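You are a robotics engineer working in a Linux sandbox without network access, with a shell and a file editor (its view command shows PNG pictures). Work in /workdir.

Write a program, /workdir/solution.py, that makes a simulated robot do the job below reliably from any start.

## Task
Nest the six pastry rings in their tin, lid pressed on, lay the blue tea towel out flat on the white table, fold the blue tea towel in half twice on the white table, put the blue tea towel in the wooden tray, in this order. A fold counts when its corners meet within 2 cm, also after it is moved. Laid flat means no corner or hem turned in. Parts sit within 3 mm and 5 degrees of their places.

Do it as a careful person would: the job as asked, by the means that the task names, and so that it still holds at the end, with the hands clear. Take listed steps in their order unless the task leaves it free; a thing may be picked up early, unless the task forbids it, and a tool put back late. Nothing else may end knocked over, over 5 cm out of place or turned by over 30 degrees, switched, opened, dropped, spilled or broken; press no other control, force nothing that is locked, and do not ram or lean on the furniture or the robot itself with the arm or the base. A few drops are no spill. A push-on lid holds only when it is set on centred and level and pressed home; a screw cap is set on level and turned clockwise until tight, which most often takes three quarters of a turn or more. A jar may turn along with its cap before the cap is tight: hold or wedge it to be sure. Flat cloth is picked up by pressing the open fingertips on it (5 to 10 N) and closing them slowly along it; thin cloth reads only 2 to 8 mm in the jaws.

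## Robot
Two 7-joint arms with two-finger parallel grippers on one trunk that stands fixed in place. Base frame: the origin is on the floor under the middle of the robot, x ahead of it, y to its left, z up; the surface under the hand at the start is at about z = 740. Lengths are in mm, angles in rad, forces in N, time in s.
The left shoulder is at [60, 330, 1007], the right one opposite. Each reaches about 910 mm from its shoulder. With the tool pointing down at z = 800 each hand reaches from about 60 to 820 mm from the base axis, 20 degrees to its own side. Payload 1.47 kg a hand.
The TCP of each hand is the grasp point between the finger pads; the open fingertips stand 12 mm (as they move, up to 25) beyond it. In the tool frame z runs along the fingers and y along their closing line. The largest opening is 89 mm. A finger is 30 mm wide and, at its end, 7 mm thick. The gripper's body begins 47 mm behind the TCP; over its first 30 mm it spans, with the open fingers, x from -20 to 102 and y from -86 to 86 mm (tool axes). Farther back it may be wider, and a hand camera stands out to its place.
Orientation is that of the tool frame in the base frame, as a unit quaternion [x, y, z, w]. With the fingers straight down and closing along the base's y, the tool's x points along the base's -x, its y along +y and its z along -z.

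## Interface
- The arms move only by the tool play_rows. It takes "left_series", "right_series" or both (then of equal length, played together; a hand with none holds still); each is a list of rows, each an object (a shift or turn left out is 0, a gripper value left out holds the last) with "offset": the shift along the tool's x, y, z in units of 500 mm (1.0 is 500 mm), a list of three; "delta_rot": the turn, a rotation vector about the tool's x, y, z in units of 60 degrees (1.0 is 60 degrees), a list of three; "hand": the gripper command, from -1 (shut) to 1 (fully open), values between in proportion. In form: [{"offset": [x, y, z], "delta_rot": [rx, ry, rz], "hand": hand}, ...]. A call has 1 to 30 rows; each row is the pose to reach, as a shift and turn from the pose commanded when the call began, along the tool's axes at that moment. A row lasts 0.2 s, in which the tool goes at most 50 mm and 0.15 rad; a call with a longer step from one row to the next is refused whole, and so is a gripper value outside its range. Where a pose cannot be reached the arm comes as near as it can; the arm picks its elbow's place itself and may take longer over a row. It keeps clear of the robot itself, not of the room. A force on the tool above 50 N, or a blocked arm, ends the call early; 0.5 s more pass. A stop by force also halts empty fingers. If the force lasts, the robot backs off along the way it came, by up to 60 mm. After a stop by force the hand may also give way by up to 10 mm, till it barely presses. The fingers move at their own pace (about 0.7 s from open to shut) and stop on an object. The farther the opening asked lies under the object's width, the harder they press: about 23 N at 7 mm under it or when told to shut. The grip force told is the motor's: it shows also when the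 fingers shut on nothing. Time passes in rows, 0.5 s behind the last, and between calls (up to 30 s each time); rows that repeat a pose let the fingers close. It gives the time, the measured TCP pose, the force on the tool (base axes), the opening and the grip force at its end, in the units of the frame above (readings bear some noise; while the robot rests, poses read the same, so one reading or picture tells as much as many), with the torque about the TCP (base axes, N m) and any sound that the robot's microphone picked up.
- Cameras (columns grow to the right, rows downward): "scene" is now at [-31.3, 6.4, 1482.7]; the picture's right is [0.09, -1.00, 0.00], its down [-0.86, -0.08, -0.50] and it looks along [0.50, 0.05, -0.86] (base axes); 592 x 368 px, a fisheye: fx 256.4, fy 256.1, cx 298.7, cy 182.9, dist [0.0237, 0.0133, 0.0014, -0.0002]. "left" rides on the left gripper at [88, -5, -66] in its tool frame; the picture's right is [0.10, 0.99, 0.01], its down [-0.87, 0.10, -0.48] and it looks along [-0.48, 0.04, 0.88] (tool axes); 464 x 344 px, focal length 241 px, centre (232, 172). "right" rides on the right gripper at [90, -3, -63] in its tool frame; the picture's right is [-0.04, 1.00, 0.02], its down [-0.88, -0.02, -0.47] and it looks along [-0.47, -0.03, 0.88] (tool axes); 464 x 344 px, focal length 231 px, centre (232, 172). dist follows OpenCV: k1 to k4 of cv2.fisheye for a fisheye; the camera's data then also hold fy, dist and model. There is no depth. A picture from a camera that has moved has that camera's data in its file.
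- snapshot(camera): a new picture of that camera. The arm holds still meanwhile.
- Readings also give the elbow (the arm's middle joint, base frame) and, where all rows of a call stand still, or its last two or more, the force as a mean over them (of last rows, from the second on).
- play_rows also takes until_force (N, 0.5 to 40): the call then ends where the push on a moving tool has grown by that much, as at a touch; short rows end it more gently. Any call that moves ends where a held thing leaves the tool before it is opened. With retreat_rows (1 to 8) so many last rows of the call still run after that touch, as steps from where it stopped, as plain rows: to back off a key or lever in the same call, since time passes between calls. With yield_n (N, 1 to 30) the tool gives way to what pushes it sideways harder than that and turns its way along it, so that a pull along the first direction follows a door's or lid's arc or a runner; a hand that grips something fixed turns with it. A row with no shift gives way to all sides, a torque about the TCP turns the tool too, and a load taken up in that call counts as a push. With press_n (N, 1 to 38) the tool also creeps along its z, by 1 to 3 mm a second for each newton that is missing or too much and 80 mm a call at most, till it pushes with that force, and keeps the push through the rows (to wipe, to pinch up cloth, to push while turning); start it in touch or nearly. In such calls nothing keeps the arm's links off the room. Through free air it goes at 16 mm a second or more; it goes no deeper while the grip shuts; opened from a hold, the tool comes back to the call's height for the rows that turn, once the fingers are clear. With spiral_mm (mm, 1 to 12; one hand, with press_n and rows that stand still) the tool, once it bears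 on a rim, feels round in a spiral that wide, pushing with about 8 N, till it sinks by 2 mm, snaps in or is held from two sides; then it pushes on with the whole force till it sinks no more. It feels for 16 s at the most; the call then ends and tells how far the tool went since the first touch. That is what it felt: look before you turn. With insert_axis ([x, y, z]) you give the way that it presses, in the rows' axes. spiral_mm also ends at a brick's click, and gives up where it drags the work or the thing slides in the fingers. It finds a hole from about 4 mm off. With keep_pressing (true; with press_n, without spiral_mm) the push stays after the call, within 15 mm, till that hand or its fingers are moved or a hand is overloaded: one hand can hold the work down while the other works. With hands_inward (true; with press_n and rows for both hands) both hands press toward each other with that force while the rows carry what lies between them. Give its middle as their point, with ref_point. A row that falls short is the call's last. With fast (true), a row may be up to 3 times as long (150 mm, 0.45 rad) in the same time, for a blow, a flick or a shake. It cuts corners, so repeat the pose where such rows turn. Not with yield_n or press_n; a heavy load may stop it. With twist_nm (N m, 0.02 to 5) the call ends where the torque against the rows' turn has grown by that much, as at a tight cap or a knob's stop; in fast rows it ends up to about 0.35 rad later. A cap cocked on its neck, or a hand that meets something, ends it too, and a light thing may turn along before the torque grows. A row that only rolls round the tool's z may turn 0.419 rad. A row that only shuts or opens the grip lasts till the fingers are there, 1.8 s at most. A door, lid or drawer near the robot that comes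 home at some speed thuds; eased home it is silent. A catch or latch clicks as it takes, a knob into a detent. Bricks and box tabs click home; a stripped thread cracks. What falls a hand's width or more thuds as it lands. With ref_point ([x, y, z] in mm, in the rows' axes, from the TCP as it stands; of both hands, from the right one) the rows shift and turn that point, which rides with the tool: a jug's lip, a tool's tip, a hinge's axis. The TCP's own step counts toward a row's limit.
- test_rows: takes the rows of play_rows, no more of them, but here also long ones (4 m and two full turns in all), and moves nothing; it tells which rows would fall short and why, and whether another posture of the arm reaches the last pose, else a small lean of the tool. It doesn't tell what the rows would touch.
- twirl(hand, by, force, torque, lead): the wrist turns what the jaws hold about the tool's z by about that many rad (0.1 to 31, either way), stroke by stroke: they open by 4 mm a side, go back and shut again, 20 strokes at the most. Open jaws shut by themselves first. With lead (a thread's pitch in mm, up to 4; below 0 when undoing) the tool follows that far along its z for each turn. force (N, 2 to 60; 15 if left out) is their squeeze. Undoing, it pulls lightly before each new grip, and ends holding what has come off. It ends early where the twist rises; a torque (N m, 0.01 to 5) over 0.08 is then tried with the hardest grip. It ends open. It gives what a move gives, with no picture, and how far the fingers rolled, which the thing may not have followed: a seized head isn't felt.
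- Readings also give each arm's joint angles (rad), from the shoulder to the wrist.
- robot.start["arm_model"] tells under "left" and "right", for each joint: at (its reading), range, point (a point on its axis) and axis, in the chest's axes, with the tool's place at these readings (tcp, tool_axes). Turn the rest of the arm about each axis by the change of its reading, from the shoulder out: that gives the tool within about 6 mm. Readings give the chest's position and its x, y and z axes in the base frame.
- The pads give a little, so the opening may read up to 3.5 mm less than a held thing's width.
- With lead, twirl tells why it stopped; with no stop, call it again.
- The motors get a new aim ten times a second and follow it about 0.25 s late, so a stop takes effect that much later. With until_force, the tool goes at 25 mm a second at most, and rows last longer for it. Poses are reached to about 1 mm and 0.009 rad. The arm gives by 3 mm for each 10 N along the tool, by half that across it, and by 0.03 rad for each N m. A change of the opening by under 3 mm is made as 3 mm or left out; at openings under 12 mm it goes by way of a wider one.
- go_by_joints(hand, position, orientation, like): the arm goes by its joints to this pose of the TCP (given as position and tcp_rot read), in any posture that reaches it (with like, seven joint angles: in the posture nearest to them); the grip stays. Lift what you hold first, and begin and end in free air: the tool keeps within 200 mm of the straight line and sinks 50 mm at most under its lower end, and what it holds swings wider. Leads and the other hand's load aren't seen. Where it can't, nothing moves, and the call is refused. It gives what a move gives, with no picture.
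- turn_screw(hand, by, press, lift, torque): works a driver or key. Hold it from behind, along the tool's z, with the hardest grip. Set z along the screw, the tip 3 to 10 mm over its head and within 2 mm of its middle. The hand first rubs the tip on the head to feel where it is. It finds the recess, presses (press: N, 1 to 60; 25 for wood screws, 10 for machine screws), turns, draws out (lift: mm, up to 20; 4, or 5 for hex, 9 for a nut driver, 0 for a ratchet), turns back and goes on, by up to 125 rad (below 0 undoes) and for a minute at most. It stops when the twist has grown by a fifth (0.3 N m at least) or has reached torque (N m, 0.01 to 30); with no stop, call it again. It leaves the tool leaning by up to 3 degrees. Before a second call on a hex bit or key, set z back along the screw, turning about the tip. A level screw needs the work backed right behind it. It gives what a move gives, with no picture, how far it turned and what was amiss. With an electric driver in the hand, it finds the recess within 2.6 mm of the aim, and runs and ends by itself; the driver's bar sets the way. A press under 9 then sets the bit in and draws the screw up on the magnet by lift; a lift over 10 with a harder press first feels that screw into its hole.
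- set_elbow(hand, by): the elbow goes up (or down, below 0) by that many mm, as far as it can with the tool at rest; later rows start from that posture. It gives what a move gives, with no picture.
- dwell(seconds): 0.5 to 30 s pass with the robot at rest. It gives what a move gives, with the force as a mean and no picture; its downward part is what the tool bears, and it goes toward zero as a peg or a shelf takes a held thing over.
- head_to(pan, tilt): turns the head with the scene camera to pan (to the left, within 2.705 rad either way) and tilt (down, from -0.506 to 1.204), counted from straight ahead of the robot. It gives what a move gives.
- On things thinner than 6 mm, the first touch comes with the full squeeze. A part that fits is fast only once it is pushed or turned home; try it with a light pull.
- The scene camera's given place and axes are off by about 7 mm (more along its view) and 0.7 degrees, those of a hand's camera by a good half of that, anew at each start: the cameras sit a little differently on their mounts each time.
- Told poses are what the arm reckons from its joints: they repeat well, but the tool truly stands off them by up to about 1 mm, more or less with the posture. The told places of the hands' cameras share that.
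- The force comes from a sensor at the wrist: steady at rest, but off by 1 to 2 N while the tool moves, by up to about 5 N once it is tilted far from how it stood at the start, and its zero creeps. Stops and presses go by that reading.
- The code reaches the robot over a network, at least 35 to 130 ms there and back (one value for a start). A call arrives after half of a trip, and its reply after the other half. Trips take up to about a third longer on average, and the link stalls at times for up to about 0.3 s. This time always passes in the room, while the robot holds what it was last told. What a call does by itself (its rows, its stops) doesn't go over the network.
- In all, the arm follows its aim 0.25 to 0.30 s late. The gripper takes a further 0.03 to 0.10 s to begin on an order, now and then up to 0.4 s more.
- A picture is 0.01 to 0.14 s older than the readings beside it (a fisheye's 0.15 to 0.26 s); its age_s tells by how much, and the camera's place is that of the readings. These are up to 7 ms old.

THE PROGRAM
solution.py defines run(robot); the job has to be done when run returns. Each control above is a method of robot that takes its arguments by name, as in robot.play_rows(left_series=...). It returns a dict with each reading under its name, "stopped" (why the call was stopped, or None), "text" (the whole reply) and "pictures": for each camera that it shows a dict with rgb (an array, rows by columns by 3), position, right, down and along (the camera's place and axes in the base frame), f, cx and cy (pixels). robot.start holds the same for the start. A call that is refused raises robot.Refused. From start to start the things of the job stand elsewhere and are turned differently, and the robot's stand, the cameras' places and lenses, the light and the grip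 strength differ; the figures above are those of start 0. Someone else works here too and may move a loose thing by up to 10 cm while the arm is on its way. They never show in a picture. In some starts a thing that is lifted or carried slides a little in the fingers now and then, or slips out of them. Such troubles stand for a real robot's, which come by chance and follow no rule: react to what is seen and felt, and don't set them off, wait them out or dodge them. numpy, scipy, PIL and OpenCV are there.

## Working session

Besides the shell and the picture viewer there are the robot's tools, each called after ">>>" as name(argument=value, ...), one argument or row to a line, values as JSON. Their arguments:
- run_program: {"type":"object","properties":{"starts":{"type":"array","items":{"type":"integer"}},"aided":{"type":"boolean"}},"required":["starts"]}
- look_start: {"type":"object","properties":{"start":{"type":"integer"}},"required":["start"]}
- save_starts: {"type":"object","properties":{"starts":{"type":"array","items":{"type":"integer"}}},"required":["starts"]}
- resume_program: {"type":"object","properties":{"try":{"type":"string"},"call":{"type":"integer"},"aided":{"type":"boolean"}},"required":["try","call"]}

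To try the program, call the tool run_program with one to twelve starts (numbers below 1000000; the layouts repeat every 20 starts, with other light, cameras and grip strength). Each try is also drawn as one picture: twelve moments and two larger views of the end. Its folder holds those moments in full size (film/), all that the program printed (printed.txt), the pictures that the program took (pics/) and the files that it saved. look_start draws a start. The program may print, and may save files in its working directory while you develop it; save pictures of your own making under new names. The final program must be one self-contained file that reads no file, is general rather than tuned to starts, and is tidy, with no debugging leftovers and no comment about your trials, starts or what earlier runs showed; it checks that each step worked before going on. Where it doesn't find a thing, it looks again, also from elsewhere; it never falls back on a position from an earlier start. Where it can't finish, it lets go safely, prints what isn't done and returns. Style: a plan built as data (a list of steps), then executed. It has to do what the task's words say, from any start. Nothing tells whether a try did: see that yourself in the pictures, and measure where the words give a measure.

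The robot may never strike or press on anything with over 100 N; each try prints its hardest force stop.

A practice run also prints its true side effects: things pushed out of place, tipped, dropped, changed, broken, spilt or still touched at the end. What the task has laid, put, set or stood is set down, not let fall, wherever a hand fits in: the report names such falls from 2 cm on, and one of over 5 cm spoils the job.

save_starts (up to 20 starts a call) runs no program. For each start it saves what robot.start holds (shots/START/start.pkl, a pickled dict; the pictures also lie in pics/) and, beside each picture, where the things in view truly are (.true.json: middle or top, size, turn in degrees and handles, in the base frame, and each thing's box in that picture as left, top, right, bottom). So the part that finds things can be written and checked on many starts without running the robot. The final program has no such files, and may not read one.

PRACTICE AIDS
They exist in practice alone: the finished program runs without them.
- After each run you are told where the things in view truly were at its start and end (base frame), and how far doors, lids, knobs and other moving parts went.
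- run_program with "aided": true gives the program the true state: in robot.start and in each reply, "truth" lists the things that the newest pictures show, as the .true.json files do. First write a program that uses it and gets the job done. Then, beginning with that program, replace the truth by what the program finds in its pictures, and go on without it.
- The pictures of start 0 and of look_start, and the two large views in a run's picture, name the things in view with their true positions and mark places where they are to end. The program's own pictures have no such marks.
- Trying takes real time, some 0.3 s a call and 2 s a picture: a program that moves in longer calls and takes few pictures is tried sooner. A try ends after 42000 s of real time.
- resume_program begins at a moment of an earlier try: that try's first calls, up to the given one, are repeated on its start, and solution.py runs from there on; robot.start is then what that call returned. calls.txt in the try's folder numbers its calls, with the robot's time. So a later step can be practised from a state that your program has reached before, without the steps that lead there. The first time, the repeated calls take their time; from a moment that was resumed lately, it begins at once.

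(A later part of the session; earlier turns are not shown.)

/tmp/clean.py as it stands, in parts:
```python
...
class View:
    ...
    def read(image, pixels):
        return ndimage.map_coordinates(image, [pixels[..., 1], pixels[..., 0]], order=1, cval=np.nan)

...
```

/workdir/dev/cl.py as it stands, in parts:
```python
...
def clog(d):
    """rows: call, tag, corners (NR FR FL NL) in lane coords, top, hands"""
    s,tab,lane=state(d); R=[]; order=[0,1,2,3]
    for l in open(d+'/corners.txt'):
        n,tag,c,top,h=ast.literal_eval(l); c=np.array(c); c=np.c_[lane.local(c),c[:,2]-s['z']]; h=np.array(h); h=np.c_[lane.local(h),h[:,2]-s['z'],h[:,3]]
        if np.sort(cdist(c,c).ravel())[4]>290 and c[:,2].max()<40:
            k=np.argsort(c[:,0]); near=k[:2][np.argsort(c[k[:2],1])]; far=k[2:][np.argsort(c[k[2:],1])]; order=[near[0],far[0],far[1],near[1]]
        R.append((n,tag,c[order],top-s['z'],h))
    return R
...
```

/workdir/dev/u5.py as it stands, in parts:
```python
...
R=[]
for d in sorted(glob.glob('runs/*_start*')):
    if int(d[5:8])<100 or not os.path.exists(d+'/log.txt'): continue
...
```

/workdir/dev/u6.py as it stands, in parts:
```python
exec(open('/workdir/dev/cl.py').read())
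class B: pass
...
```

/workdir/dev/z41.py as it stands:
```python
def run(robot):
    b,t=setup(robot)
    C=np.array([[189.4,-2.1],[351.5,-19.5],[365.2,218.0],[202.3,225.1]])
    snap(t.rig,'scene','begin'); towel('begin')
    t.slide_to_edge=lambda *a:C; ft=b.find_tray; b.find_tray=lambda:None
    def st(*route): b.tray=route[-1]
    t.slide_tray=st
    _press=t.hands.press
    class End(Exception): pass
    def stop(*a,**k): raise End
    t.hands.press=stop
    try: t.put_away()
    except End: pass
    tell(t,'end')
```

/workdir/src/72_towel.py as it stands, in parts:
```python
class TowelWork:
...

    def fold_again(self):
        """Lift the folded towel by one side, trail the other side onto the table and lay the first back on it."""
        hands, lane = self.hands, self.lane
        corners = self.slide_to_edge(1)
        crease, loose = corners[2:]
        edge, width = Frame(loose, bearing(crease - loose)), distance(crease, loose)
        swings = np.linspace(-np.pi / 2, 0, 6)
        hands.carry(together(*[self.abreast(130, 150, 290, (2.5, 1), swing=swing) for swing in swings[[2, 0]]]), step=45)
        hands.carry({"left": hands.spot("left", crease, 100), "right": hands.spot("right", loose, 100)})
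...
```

```bash
cd /workdir && cat > dev/u8.py <<'E'
exec(open('/workdir/dev/cl.py').read())
A=[];B=[]
for d in sorted(glob.glob('runs/*_start*')):
    if int(d[5:8])<110 or not os.path.exists(d+'/corners.txt'): continue
    try: R=clog(d)
    except Exception as e: continue
    for i,r in enumerate(R):
        if r[1]=='clasp' and R[i-1][1]=='fold_again':
            c=r[2][np.argsort(-r[2][:,1])[:2]]; B+= [tuple(x) for x in c[:,[0,2]]]
    idx=[i for i,r in enumerate(R) if r[1]=='clasp' and R[i-1][1]=='put_away']
    if not idx: continue
    i=idx[0]; c=R[i][2]; o=np.argsort(c[:,2]); e=R[-1][2]
    j=[k for k in range(i) if R[k][1]=='slide' and R[k-1][1]!='slide' and cdist(R[k][2],R[k][2]).max()<80]
    b=R[j[0]][2][o] if j else c[o]
    print(d[5:].replace('_start',' '),'before slide',(b[:,0]-b[-1,0]).round().astype(int),'at edge',*['%d|%d'%(round(x[0]),round(x[2])) for x in c[o]],'across %d'%c[0,1],'end g%d'%cdist(e,e).max()); A.append(c[o][:,0])
A=np.array(A); print(A.mean(0).round(1),A.std(0).round(1),'least',np.sort(A.max(1))[::-1][:8].round(),'most',np.sort(A.min(1))[:8].round())
B=np.array(B); print('one fold',B.mean(0).round(1),B.std(0).round(1),B[np.argsort(B[:,1])[:8]].round().tolist())
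E
python dev/u8.py
```

```text
110 139 before slide [-8 -9 -5  0] at edge -24|-5 -25|-4 -23|7 -18|11 across -32 end g26
110 142 before slide [-2  1 -6  0] at edge -18|-10 -19|-2 -25|-2 -21|3 across -77 end g7
110 143 before slide [-6  2 -1  0] at edge -26|-7 -20|-4 -24|7 -24|8 across -8 end g12
110 145 before slide [-8  0  0  0] at edge -27|-10 -21|-8 -24|6 -24|8 across 1 end g15
110 146 before slide [-3 -6 -2  0] at edge -23|-5 -27|-5 -23|-1 -22|5 across 9 end g12
110 147 before slide [-4 -1 -5  0] at edge -14|-13 -19|4 -23|8 -19|14 across -110 end g15
110 151 before slide [-5  5 -1  0] at edge -27|-7 -18|-3 -25|2 -25|9 across -43 end g16
110 154 before slide [-3  6 -3  0] at edge -25|-8 -17|-3 -28|6 -24|7 across -25 end g12
110 155 before slide [-6  8  5  0] at edge -27|-5 -15|-1 -19|11 -24|13 across -98 end g16
110 161 before slide [ 0 -7  1  0] at edge -22|-3 -30|0 -23|10 -24|12 across 22 end g19
111 150 before slide [ -5 -10  -3   0] at edge -20|-6 -26|-4 -18|-3 -16|3 across 85 end g16
111 153 before slide [-8 -3 -1  0] at edge -28|-6 -24|-4 -23|8 -23|9 across -94 end g15
111 158 before slide [-5  7  1  0] at edge -26|-11 -16|-10 -27|5 -27|6 across -116 end g14
111 159 before slide [-10  -5  -1   0] at edge -28|-10 -24|-9 -23|4 -22|5 across -98 end g19
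111 160 before slide [-6  0 -2  0] at edge -26|-5 -21|-4 -25|7 -22|9 across -97 end g13
111 164 before slide [ 4 -5 -1  0] at edge -20|-2 -31|-1 -28|9 -26|10 across -139 end g13
111 167 before slide [-4  5  0  0] at edge -23|-11 -17|-9 -26|6 -25|7 across -110 end g16
111 169 before slide [ 3  1 -3  0] at edge -18|-9 -20|-8 -28|-1 -25|8 across -41 end g12
111 171 before slide [ 6  8 -4  0] at edge -18|-9 -17|-6 -32|-1 -27|3 across -45 end g15
111 175 before slide [ 4 -2  1  0] at edge -15|-11 -25|-6 -24|1 -25|2 across -95 end g11
111 181 before slide [ 3 -6  5  0] at edge -21|-2 -29|-1 -19|5 -23|5 across 24 end g15
126 203 before slide [-10 -10  -5   0] at edge -18|-16 -25|-10 -23|2 -21|12 across -1 end g22
127 206 before slide [13  5  1  0] at edge -11|-6 -22|0 -27|4 -27|5 across 10 end g11
133 213 before slide [ 6 -2  3  0] at edge -8|0 -18|3 -12|7 -15|8 across -94 end g13
133 214 before slide [ 1 -2 -2  0] at edge -13|-8 -17|-8 -17|-2 -18|5 across -10 end g13
133 217 before slide [0 6 1 0] at edge -18|-5 -12|-3 -19|6 -20|7 across -112 end g16
133 219 before slide [-5  0 -3  0] at edge -22|-9 -18|-8 -26|7 -23|8 across -30 end g17
133 305 before slide [ 0 -3 -2  0] at edge -15|-7 -21|-5 -20|9 -20|10 across 1 end g10
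133 306 before slide [ 5  8 12  0] at edge -14|-2 -10|-1 -7|9 -19|12 across 12 end g18
133 307 before slide [ -2 -10 -12   0] at edge -11|-1 -19|3 -21|3 -8|4 across -107 end g19
133 308 before slide [ 1 -4 -1  0] at edge -17|-2 -22|0 -21|7 -19|9 across -28 end g13
133 309 before slide [ 8  3 -2  0] at edge -10|-1 -15|1 -19|5 -18|8 across -36 end g12
133 310 before slide [ 0 -5  0  0] at edge -23|-1 -29|0 -23|9 -25|10 across 86 end g13
133 311 before slide [-3 -6  0  0] at edge -16|-6 -19|-4 -14|5 -15|6 across -36 end g16
138 304 before slide [8 0 4 0] at edge -10|0 -17|0 -14|1 -18|4 across -140 end g7
140 224 before slide [ 5  0 -3  0] at edge -14|-1 -18|-1 -23|5 -20|6 across -135 end g10
140 229 before slide [-6 -5 -8  0] at edge -13|-8 -15|0 -18|1 -11|5 across -37 end g10
140 233 before slide [ 7  2 -3  0] at edge -10|-1 -15|-1 -20|2 -17|4 across -92 end g9
140 316 before slide [ 0 -2 10  0] at edge -18|-1 -21|0 -10|1 -19|4 across 4 end g5
140 317 before slide [-3  8  1  0] at edge -21|-1 -11|3 -18|11 -19|13 across -109 end g13
140 318 before slide [-2 11 -1  0] at edge -20|-1 -6|0 -18|3 -17|6 across -114 end g11
140 319 before slide [ 2 -1 -6  0] at edge -13|-2 -17|-2 -22|3 -15|13 across -23 end g13
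140 320 before slide [ -8   2 -10   0] at edge -19|0 -10|1 -21|1 -11|2 across -88 end g14
140 321 before slide [ 1 -4  6  0] at edge -10|0 -17|1 -6|2 -12|6 across 26 end g11
140 322 before slide [ 5 -3  2  0] at edge -13|0 -22|0 -17|1 -19|7 across -77 end g10
140 323 before slide [-4  7 11  0] at edge -26|-3 -16|1 -11|9 -24|21 across -1 end g16
144 241 before slide [17  4  3  0] at edge -4|1 -16|1 -17|5 -20|7 across 20 end g16
[-18.4 -19.3 -20.7 -20.3] [6.  5.4 5.4 4.5] least [ -4.  -6.  -6.  -7.  -8.  -8. -10. -10.] most [-32. -31. -30. -29. -29. -28. -28. -28.]
one fold [-21.7  -8.7] [4.1 5.4] [[-8.0, -22.0], [-16.0, -17.0], [-26.0, -17.0], [-16.0, -17.0], [-22.0, -16.0], [-13.0, -16.0], [-13.0, -16.0], [-6.0, -15.0]]
```

```bash
cd /workdir && cmp solution.py dev/solution_142.py && echo same && wc -l solution.py && ls src && grep -n "OVERHANG" solution.py
```

```text
same
2089 solution.py
00_head.py
10_geometry.py
20_view.py
25_mount.py
30_circles.py
32_scene.py
34_cloth.py
35_arms.py
40_rig.py
50_bench.py
60_tin.py
70_hands.py
72_towel.py
90_plan.py
1325:OVERHANG = 24.0  # how far the folded towel's loose ends are slid over the table's edge
1574:            if folds and self.lane.local(sheet.corners[near])[0] < 5 and np.linalg.norm(side) > length - OVERHANG - 24:
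1864:            if np.abs(lane.local(sheet.corners[[0, 3]])[:, 0] + OVERHANG).max() < 9:
1866:            goal = Frame(lane.place((length / 2 - OVERHANG - 3, across)), lane.yaw)
```

```bash
cd /workdir && awk '/def slide_to_edge/,/def fold/' solution.py | head -120
```

```text
    def slide_to_edge(self, folds, across=-10):
        """Slide the folded towel till its loose ends overhang the table; gives its corners."""
        lane, length = self.lane, SHAPES[folds][2]
        for _ in range(4):
            sheet, _ = self.sheet(folds, 20)
            if np.abs(lane.local(sheet.corners[[0, 3]])[:, 0] + OVERHANG).max() < 9:
                return sheet.corners
            goal = Frame(lane.place((length / 2 - OVERHANG - 3, across)), lane.yaw)
            if folds == 1:
                self.hands.slide(sheet.frame, goal, -35)
            else:
                self.bench.park("left")
                self.hands.slide(sheet.frame, goal, -15, ["right"])
        raise Stuck("the towel did not slide to the table's edge")

    def lying_end(self):
        """The frame of the end that lies on the table below the hands: its origin is the right corner."""
        lane = self.lane
        border = self.border([self.rig.look(hand) for hand in HANDS], lane.place((100, 0)), 220, 1.0)
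        lines = np.arange(-70, 71, 2)
        depths = first_crossings(*lane.local(border).T, lines)
        end = depths < depths.min(initial=200) + 50
        if end.sum() < 50:
            raise Stuck("the towel's end did not come to lie on the table")
        slope, offset = np.polyfit(lines[end], depths[end], 1)
        edge = Frame(lane.place((offset, 0)), lane.yaw - slope)
        ahead, aside = edge.local(border).T
        corner = np.median(first_crossings(aside, ahead, np.arange(15, 55, 2)))
        if corner > 0:
            raise Stuck("the towel's end does not lie open")
        return Frame(edge.place((0, corner)), edge.yaw)

    def settle(self, tip, floor, turned=1.0):
        """Bend the four tips of the folded towel down on each other."""
        border, _ = self.look_closely("right", tip, turned, floor=floor)
        self.hands.arch("right", Tip(farthest_tip(border, -tip.inward).place, tip.inward, tip.angle), 12, 48, 30, floor, turned)

    def fold_again(self):
```

```bash
cd /workdir && sed -n 1310,1600p solution.py
```

```text
def hand_for(part):
    near = distance(part.centre, SHOULDER["left"]) < EASY_REACH or part.centre[1] > 0
    return "left" if near or part.radius == TIN_RADIUS else "right"


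def grip_radius(radius):
    return KNOB_RADIUS if radius == LID_RADIUS else radius


# ---------------------------------------------------------------- handling the towel

HANG_DEPTH = 180.0
HANG = 485.0  # fingertips this far over the table hold the towel clear of it by a short edge
ELBOW_ROOM = 27.0  # what the fingers need around a corner
OVERHANG = 24.0  # how far the folded towel's loose ends are slid over the table's edge
SLIDE_SPAN = 270.0
CLASP_TILT = 0.75
EDGE_ROOM = 211.0  # a hand fits between the trunk and a table's edge that is this far ahead
FOLD_SKEW = 6.0  # of the flat towel's diagonals: it gives the outer layer its longer way round the second fold
ONE_PLEAT = 3.1  # shut jaws that read more than this hold several layers
EMPTY = 0.7  # shut jaws that read less than this hold no cloth
# By the number of folds: the depth and height from which the towel is looked at, its length along the lane and its width.
SHAPES = ((270, 260, TOWEL_LENGTH, TOWEL_WIDTH), (190, 170, TOWEL_LENGTH / 2, TOWEL_WIDTH),
          (160, 150, TOWEL_WIDTH / 2, TOWEL_LENGTH / 2))


def together(*stations):
    """Each hand's waypoints, from stations that give a pose for each hand."""
    return {hand: [station[hand] for station in stations] for hand in stations[0]}


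class Hands:
    """Pinches, carries and lets go of cloth."""

    def __init__(self, bench):
        self.bench, self.rig = bench, bench.rig
        self.holding = set()

    def spot(self, hand, xy, height, yaw=None, lean=(0.0, 0.0)):
        yaw = within_wrist(hand, xy, self.rig.aim[hand][3] if yaw is None else yaw)
        bend = 1 if self.rig.now[f"{hand}_joint angles"][5] > -0.15 else -1
        return reaching(hand, xy, self.bench.z + height, yaw, lean, bend)

    def tips(self, hand):
        return self.rig.position(hand) + fingertip(0) * self.rig.axes(hand)[:, 2]

    def across(self, hand, tip, turned=1.0):
        """The yaw at which the jaws close along a tip's middle line, nearest to so many right angles of outward turn."""
        yaws = yaw_choices(hand, tip.place, bearing(tip.inward) + np.pi / 2)
        return min(yaws, key=lambda yaw: abs(yaw - SIDE[hand] * turned * np.pi / 2))

    def span(self):
        return distance(self.tips("left"), self.tips("right"))

    def room(self, xy):
        """How far a place lies from the tin, the tray and the drop in front of the table."""
        bench = self.bench
        return min(distance(xy, bench.tin.centre) - LID_RADIUS, bench.off_tray(xy), bench.table.local(xy)[0] + 15)

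    def resting(self, hand, xy, yaw, opening, lean=(0.0, 0.0)):
        """The pose in which the lowest corner of the open fingertips is just over the table."""
        tool = self.spot(hand, xy, 0, yaw, lean)
        dip = np.abs(tool_axes(tool)[2, :2]) @ [FINGER_WIDTH / 2, opening / 2]
        return tips_at(xy, self.bench.z + 3.5 + dip, yaw, tool[4:], opening)

    def pinch(self, shapes, opening):
        """Press the open fingertips on the cloth and close them; shapes give each hand's pose by opening."""
        rig = self.rig
        openings = np.r_[[opening] * 4, np.linspace(opening, 0, int(opening / 5.5) + 1)[1:], 0, 0]
        paths = {hand: [shape(width) for width in openings] for hand, shape in shapes.items()}
        self.carry({hand: [shifted(path[0], z=70), path[0]] for hand, path in paths.items()}, step=25, opening=opening)
        if not rig.move(paths, opening=openings, press_n=7):
            rig.grip(shapes, 0)
        if any(rig.opening(hand) > 18 for hand in shapes):
            rig.grip(shapes, opening)
            raise Stuck("the fingers closed on something other than the towel")
        self.holding |= set(shapes)
        self.carry({hand: shifted(path[-1], z=22) for hand, path in paths.items()})

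    def scoop(self, tips, turned, inset, rise=0.0):
        """Pinch at tips: the inner finger pins the cloth this far in, and the outer one sweeps the tip up to it."""
        opening = inset + np.clip(min(self.room(tip.place) for tip in tips.values()) - ELBOW_ROOM + 8, 6, 14)

        def shape(hand, width):
            tip, tilt = tips[hand], min(np.arcsin(min(rise / (width + FINGER_THICKNESS), 1.0)), 0.36)
            middle = tip.place + (inset - np.cos(tilt) * width / 2) * tip.inward
            tool = self.resting(hand, middle, self.across(hand, tip, turned), opening, tilt * tip.inward)
            return shifted(tool, z=np.sin(tilt) * (width - opening) / 2)

        self.pinch({hand: partial(shape, hand) for hand in tips}, opening)

    def gather(self, grips, opening, floor=0.0):
        """Pinch up a pleat between both fingers; grips give each hand's place and yaw."""
        tools = {hand: shifted(self.resting(hand, *grip, opening), z=floor) for hand, grip in grips.items()}
        self.pinch({hand: lambda _, tool=tool: tool for hand, tool in tools.items()}, opening)

    def clasp(self, hand, corner, side):
        """Take all layers by their faces at the overhanging left (1) or right (-1) corner; gives where the finger went in."""
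        table = self.bench.table
        inward, yaw = -side * table.axes[1], table.yaw + SIDE[hand] * np.pi
        lowest = partial(tips_at, corner + 18 * inward, self.bench.z - 7, yaw, opening=OPEN)
        tilt = max(np.linspace(CLASP_TILT, 0.55, 9), key=lambda slant: min(arm_slack(hand, lowest(slant * inward)), 3))
        places = {gap: table.place((-FINGER_WIDTH / 2 - gap, table.local(corner)[1])) for gap in range(3, 14, 2)}
        leans = [self.spot(hand, places[3] + ahead * inward, 38, yaw, tilt * inward)[4:] for ahead in (20, 65)]
        back = min(0, *np.dot(leans, table.axes[0])) * table.axes[0]

        def jaws(ahead, height, width=OPEN):
            middle = place + (ahead + np.cos(tilt) * width / 2) * inward - min(height, 0) * back
            return tips_at(middle, self.bench.z + height + np.sin(tilt) * width / 2, yaw, tilt * inward + back, width)

        for gap, place in places.items():
            low = gap - 40 + 25 * np.linalg.norm(back)
            self.carry({hand: [jaws(-15, 30), jaws(-15, 8)]}, step=20, opening=OPEN)
            past = self.rig.go(hand, jaws(-15, low), step=5, until_force=5)
            if past or not self.rig.now["stopped"]:
                break
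        if not past:
            raise Stuck("the finger did not get past the table's edge")
        self.carry({hand: [jaws(18, low), jaws(24, -12), jaws(29, -2), jaws(36, 6)]}, step=7)
        widths = np.linspace(OPEN, 0, 9)[1:]
        self.holding.add(hand)
        self.carry({hand: [jaws(36, 6, width) for width in widths]}, opening=widths)
        return place

    def carry(self, goals, step=30.0, **options):
        if not self.rig.move(goals, step=step, **options):
            raise Stuck(self.rig.now["stopped"] or "an arm did not get to its place")
        if any(self.rig.opening(hand) < EMPTY for hand in self.holding):
            raise Stuck("the towel is not in the grip")
        self.rig.raise_elbows(goals)

    def stretch(self, limit):
        """Draw the hands this far apart, or till the cloth between them is just taut; gives their distance."""
        rig = self.rig
        apart = unit((self.tips("left") - self.tips("right"))[:2])
        slack = (rig.force("right") - rig.force("left"))[:2] @ apart
        for _ in range(6):
            way = max(limit - self.span(), 2.0) / 2 * apart
            if rig.move({hand: shifted(rig.aim[hand], SIDE[hand] * way) for hand in HANDS}, step=3, until_force=1.3):
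                break
            if (rig.force("right") - rig.force("left"))[:2] @ apart - slack > 1.0:
                self.carry({hand: shifted(rig.aim[hand], -3.5 * SIDE[hand] * apart) for hand in HANDS})
                break
        return self.span()

    def arch(self, hand, tip, pin, length, travel, floor=0.0, turned=1.0):
        """Pin a tip with the outer finger and arch a length of the cloth behind it, which bends out an upward crease.

        Where the hand has to lean to get there, it leans so that both fingers touch.
        """
        yaw = self.across(hand, tip, turned)
        needed = self.spot(hand, tip.place, 0, yaw)[4:]
        slant = needed @ needed / (needed @ heading(yaw) + 1e-9)
        middle = tip.place + (pin + length / 2) * tip.inward + np.clip(100 * slant, -12, 12) * heading(yaw)

        def pads(inset, height):
            return shifted(self.resting(hand, middle + inset * tip.inward, yaw, length, slant * heading(yaw)), z=floor + height)

        openings = length - travel * np.clip(np.arange(-3, 7) / 4, 0, 1)
        self.carry({hand: [pads(30, 55), pads(30, 8), pads(0, 5), pads(0, 0)]}, step=20, opening=length)
        self.rig.go(hand, *[pads(0, 0)] * len(openings), opening=openings, press_n=7)
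        self.rig.grip([hand], length + 2)
        self.carry({hand: pads(0, 45)})

    def press(self, tips, floor=0.0, pull=0.0, turned=1.0, stroke=48.0):
        """Stroke outward over tips with the shut fingers, press on them and draw them outward by `pull`."""

        def pads(inset, height=0.0):
            return {hand: shifted(self.resting(hand, tip.place + inset * tip.inward, self.across(hand, tip, turned), 0),
                                  z=floor + height) for hand, tip in tips.items()}

        self.carry(together(pads(stroke, 55), pads(stroke, 20)), step=25, opening=0)
        self.carry(together(pads(stroke, 6), pads(stroke, 6), pads(16, 6), pads(16, 3), pads(16, 0.5)), step=10)
        self.rig.move(together(*[pads(16)] * 7, *[pads(16 - pull)] * 3, pads(16 - pull / 2)), step=3, press_n=6)
        self.carry(pads(16 - pull / 2, 60))

    def slide(self, start, goal, ahead, hands=HANDS):
        """Press lightly on the towel, this far ahead of a frame's origin, and slide it to another frame."""
        across, turned, opening = (SLIDE_SPAN / 2, 1, 40) if len(hands) == 2 else (0, 2, 80)

        def pressing(frame, height=2.0):
            return {hand: shifted(self.resting(hand, frame.place((ahead, across * SIDE[hand])),
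                                               frame.yaw + SIDE[hand] * turned * np.pi / 2, opening), z=height)
                    for hand in hands}

        self.carry(together(pressing(start, 60), pressing(start, 5)), opening=opening)
        self.rig.move(together(*[pressing(start)] * 6, pressing(goal), pressing(goal)), step=10, press_n=4.5)
        self.rig.shift(hands, z=60)

    def release(self, hands, opening):
        self.rig.grip(hands, opening)
        self.holding -= set(hands)


class TowelWork:
    """Spreads the towel in the lane between the tin and the tray, folds it and puts it away."""

    def __init__(self, bench):
        self.bench, self.rig, self.hands = bench, bench.rig, Hands(bench)
        self.tried = []  # the tips at which the towel, as it lies, did not come up
        self.just_spread = False
        self.tray_home = None  # where the tray belongs, while it is elsewhere

    @cached_property
    def lane(self):
        """The frame of the free lane: from the front edge, along its middle."""
        table, (left, right) = self.bench.table, self.bench.lane_sides()
        return Frame(table.place((0, max((left + right) / 2, left - TOWEL_WIDTH / 2 - 55))), table.yaw)

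    def abreast(self, depth, height, span, turns=(1, 1), lean=0.0, swing=0.0, tilts=(0.0, 0.0), across=0.0):
        """Both hands side by side over the lane.

        turns: each wrist's outward turn, in right angles. lean: the fingers point ahead by this much.
        swing: the pair is turned about its middle. tilts: each hand's fingers point inward by this much.
        """
        line = Frame(self.lane.place((depth, across)), self.lane.yaw + swing)
        return {hand: self.hands.spot(hand, line.place((0, SIDE[hand] * span / 2)), height,
                                      line.yaw + SIDE[hand] * turned * np.pi / 2, (lean, -SIDE[hand] * inward) @ line.axes)
                for hand, turned, inward in zip(HANDS, turns, tilts)}

    # Looking

    def border(self, views, centre=None, half=380.0, cell=1.5, height=3.0):
        grid = Grid.around(self.lane.place((250, 0)) if centre is None else centre, half, cell)
        return outline(towel_mask(views, grid, self.bench.z + height, self.bench.table), grid)

    def look_down(self, hand, xy, height, yaw):
        """A picture of a place from a hand that stands this high."""
        self.hands.carry({hand: self.hands.spot(hand, xy + (45 - 0.3 * height) * heading(yaw), height, yaw)},
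                         step=45, hold=1, opening=OPEN)
        return self.rig.look(hand)

    def look_closely(self, hand, tip, turned=1.0, inset=0.0, floor=0.0):
        """The outline around a tip, from a hand that stands over it or this far within, and the picture."""
        view = self.look_down(hand, tip.place + inset * tip.inward, 125, self.hands.across(hand, tip, turned))
        return self.border([view], tip.place, 130, 1.0, floor + 3), view

    def examine(self, hand, tip):
        """Look at a tip from without and from within; gives it anew and how high it stands. A steep one looks blunt."""
        looks = []
        for inset in (-30, 100):
            border, view = self.look_closely(hand, tip, inset=inset)
            slant = (view.position[:2] - tip.place) @ tip.inward / (view.position[2] - self.bench.z)
            looks.append((slant, *tip_profile(border, tip)))
        slant, shift, _ = np.subtract(*looks)
        return farthest_tip(border, -tip.inward, 25), 3 + shift / slant + looks[0][2] / 2

    def survey(self, depth, height, across=0.0):
        """Pictures from both hands over the lane."""
        self.hands.carry(self.abreast(depth, height, 250, tilts=(0.35, 0.35), across=across), step=45, hold=1, opening=OPEN)
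        self.rig.relax(HANDS)
        return [self.rig.look(hand) for hand in HANDS]

    def sheet(self, folds, slack=14.0):
        """The towel's outline in the lane, which has to be that of so many folds, and the pictures that show it."""
        depth, height, length, width = SHAPES[folds]
        views = self.survey(depth, height)
        across = self.lane.local(self.border(views))[:, 1].mean()
        if abs(across) > 50:
            views = self.survey(depth, height, across)
        sheet = fit_sheet(self.border(views), self.lane.yaw)
        for near, far in ((0, 1), (3, 2)):
            side = sheet.corners[near] - sheet.corners[far]
            if folds and self.lane.local(sheet.corners[near])[0] < 5 and np.linalg.norm(side) > length - OVERHANG - 24:
                sheet.corners[near] = sheet.corners[far] + (length - 2) * unit(side)
        if not sheet.measures(length, width, slack, 6 * folds) or self.bench.off_tray(sheet.corners).min() < 0:
            raise Stuck("the towel does not lie " + ("squarely folded" if folds else "flat"))
        return sheet, views

    # Finding a short edge

    def take_tip(self, hand, tip, turned):
        """Look at a tip from close by and pinch it; if it stays down, reach lower with the outer finger."""
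        for rise in (0.0, 3.5):
            border, _ = self.look_closely(hand, tip, turned)
            outward = border @ -tip.inward - 3 * np.maximum(np.linalg.norm(border - tip.place, axis=1) - 30, 0)
            close = tip_at(border, int(outward.argmax()))
            if distance(close.place, tip.place) > 55 or self.hands.room(close.place) < ELBOW_ROOM - 7:
                raise Stuck("the towel's tip was no longer in its place")
            with suppress(Stuck):
                return self.hands.scoop({hand: close}, turned, 46, rise)
            self.hands.release([hand], 52)
        raise Stuck("the towel's tip did not come up")

    def take_any_tip(self, middle):
        """Pinch a tip, if possible an open corner of one layer, or else the towel's middle; gives the hand."""
        bench = self.bench
        bench.park("left")
        views = [self.look_down("right", middle + (0, 10), 360, -np.pi / 2)]
        border = self.border(views, middle)
```

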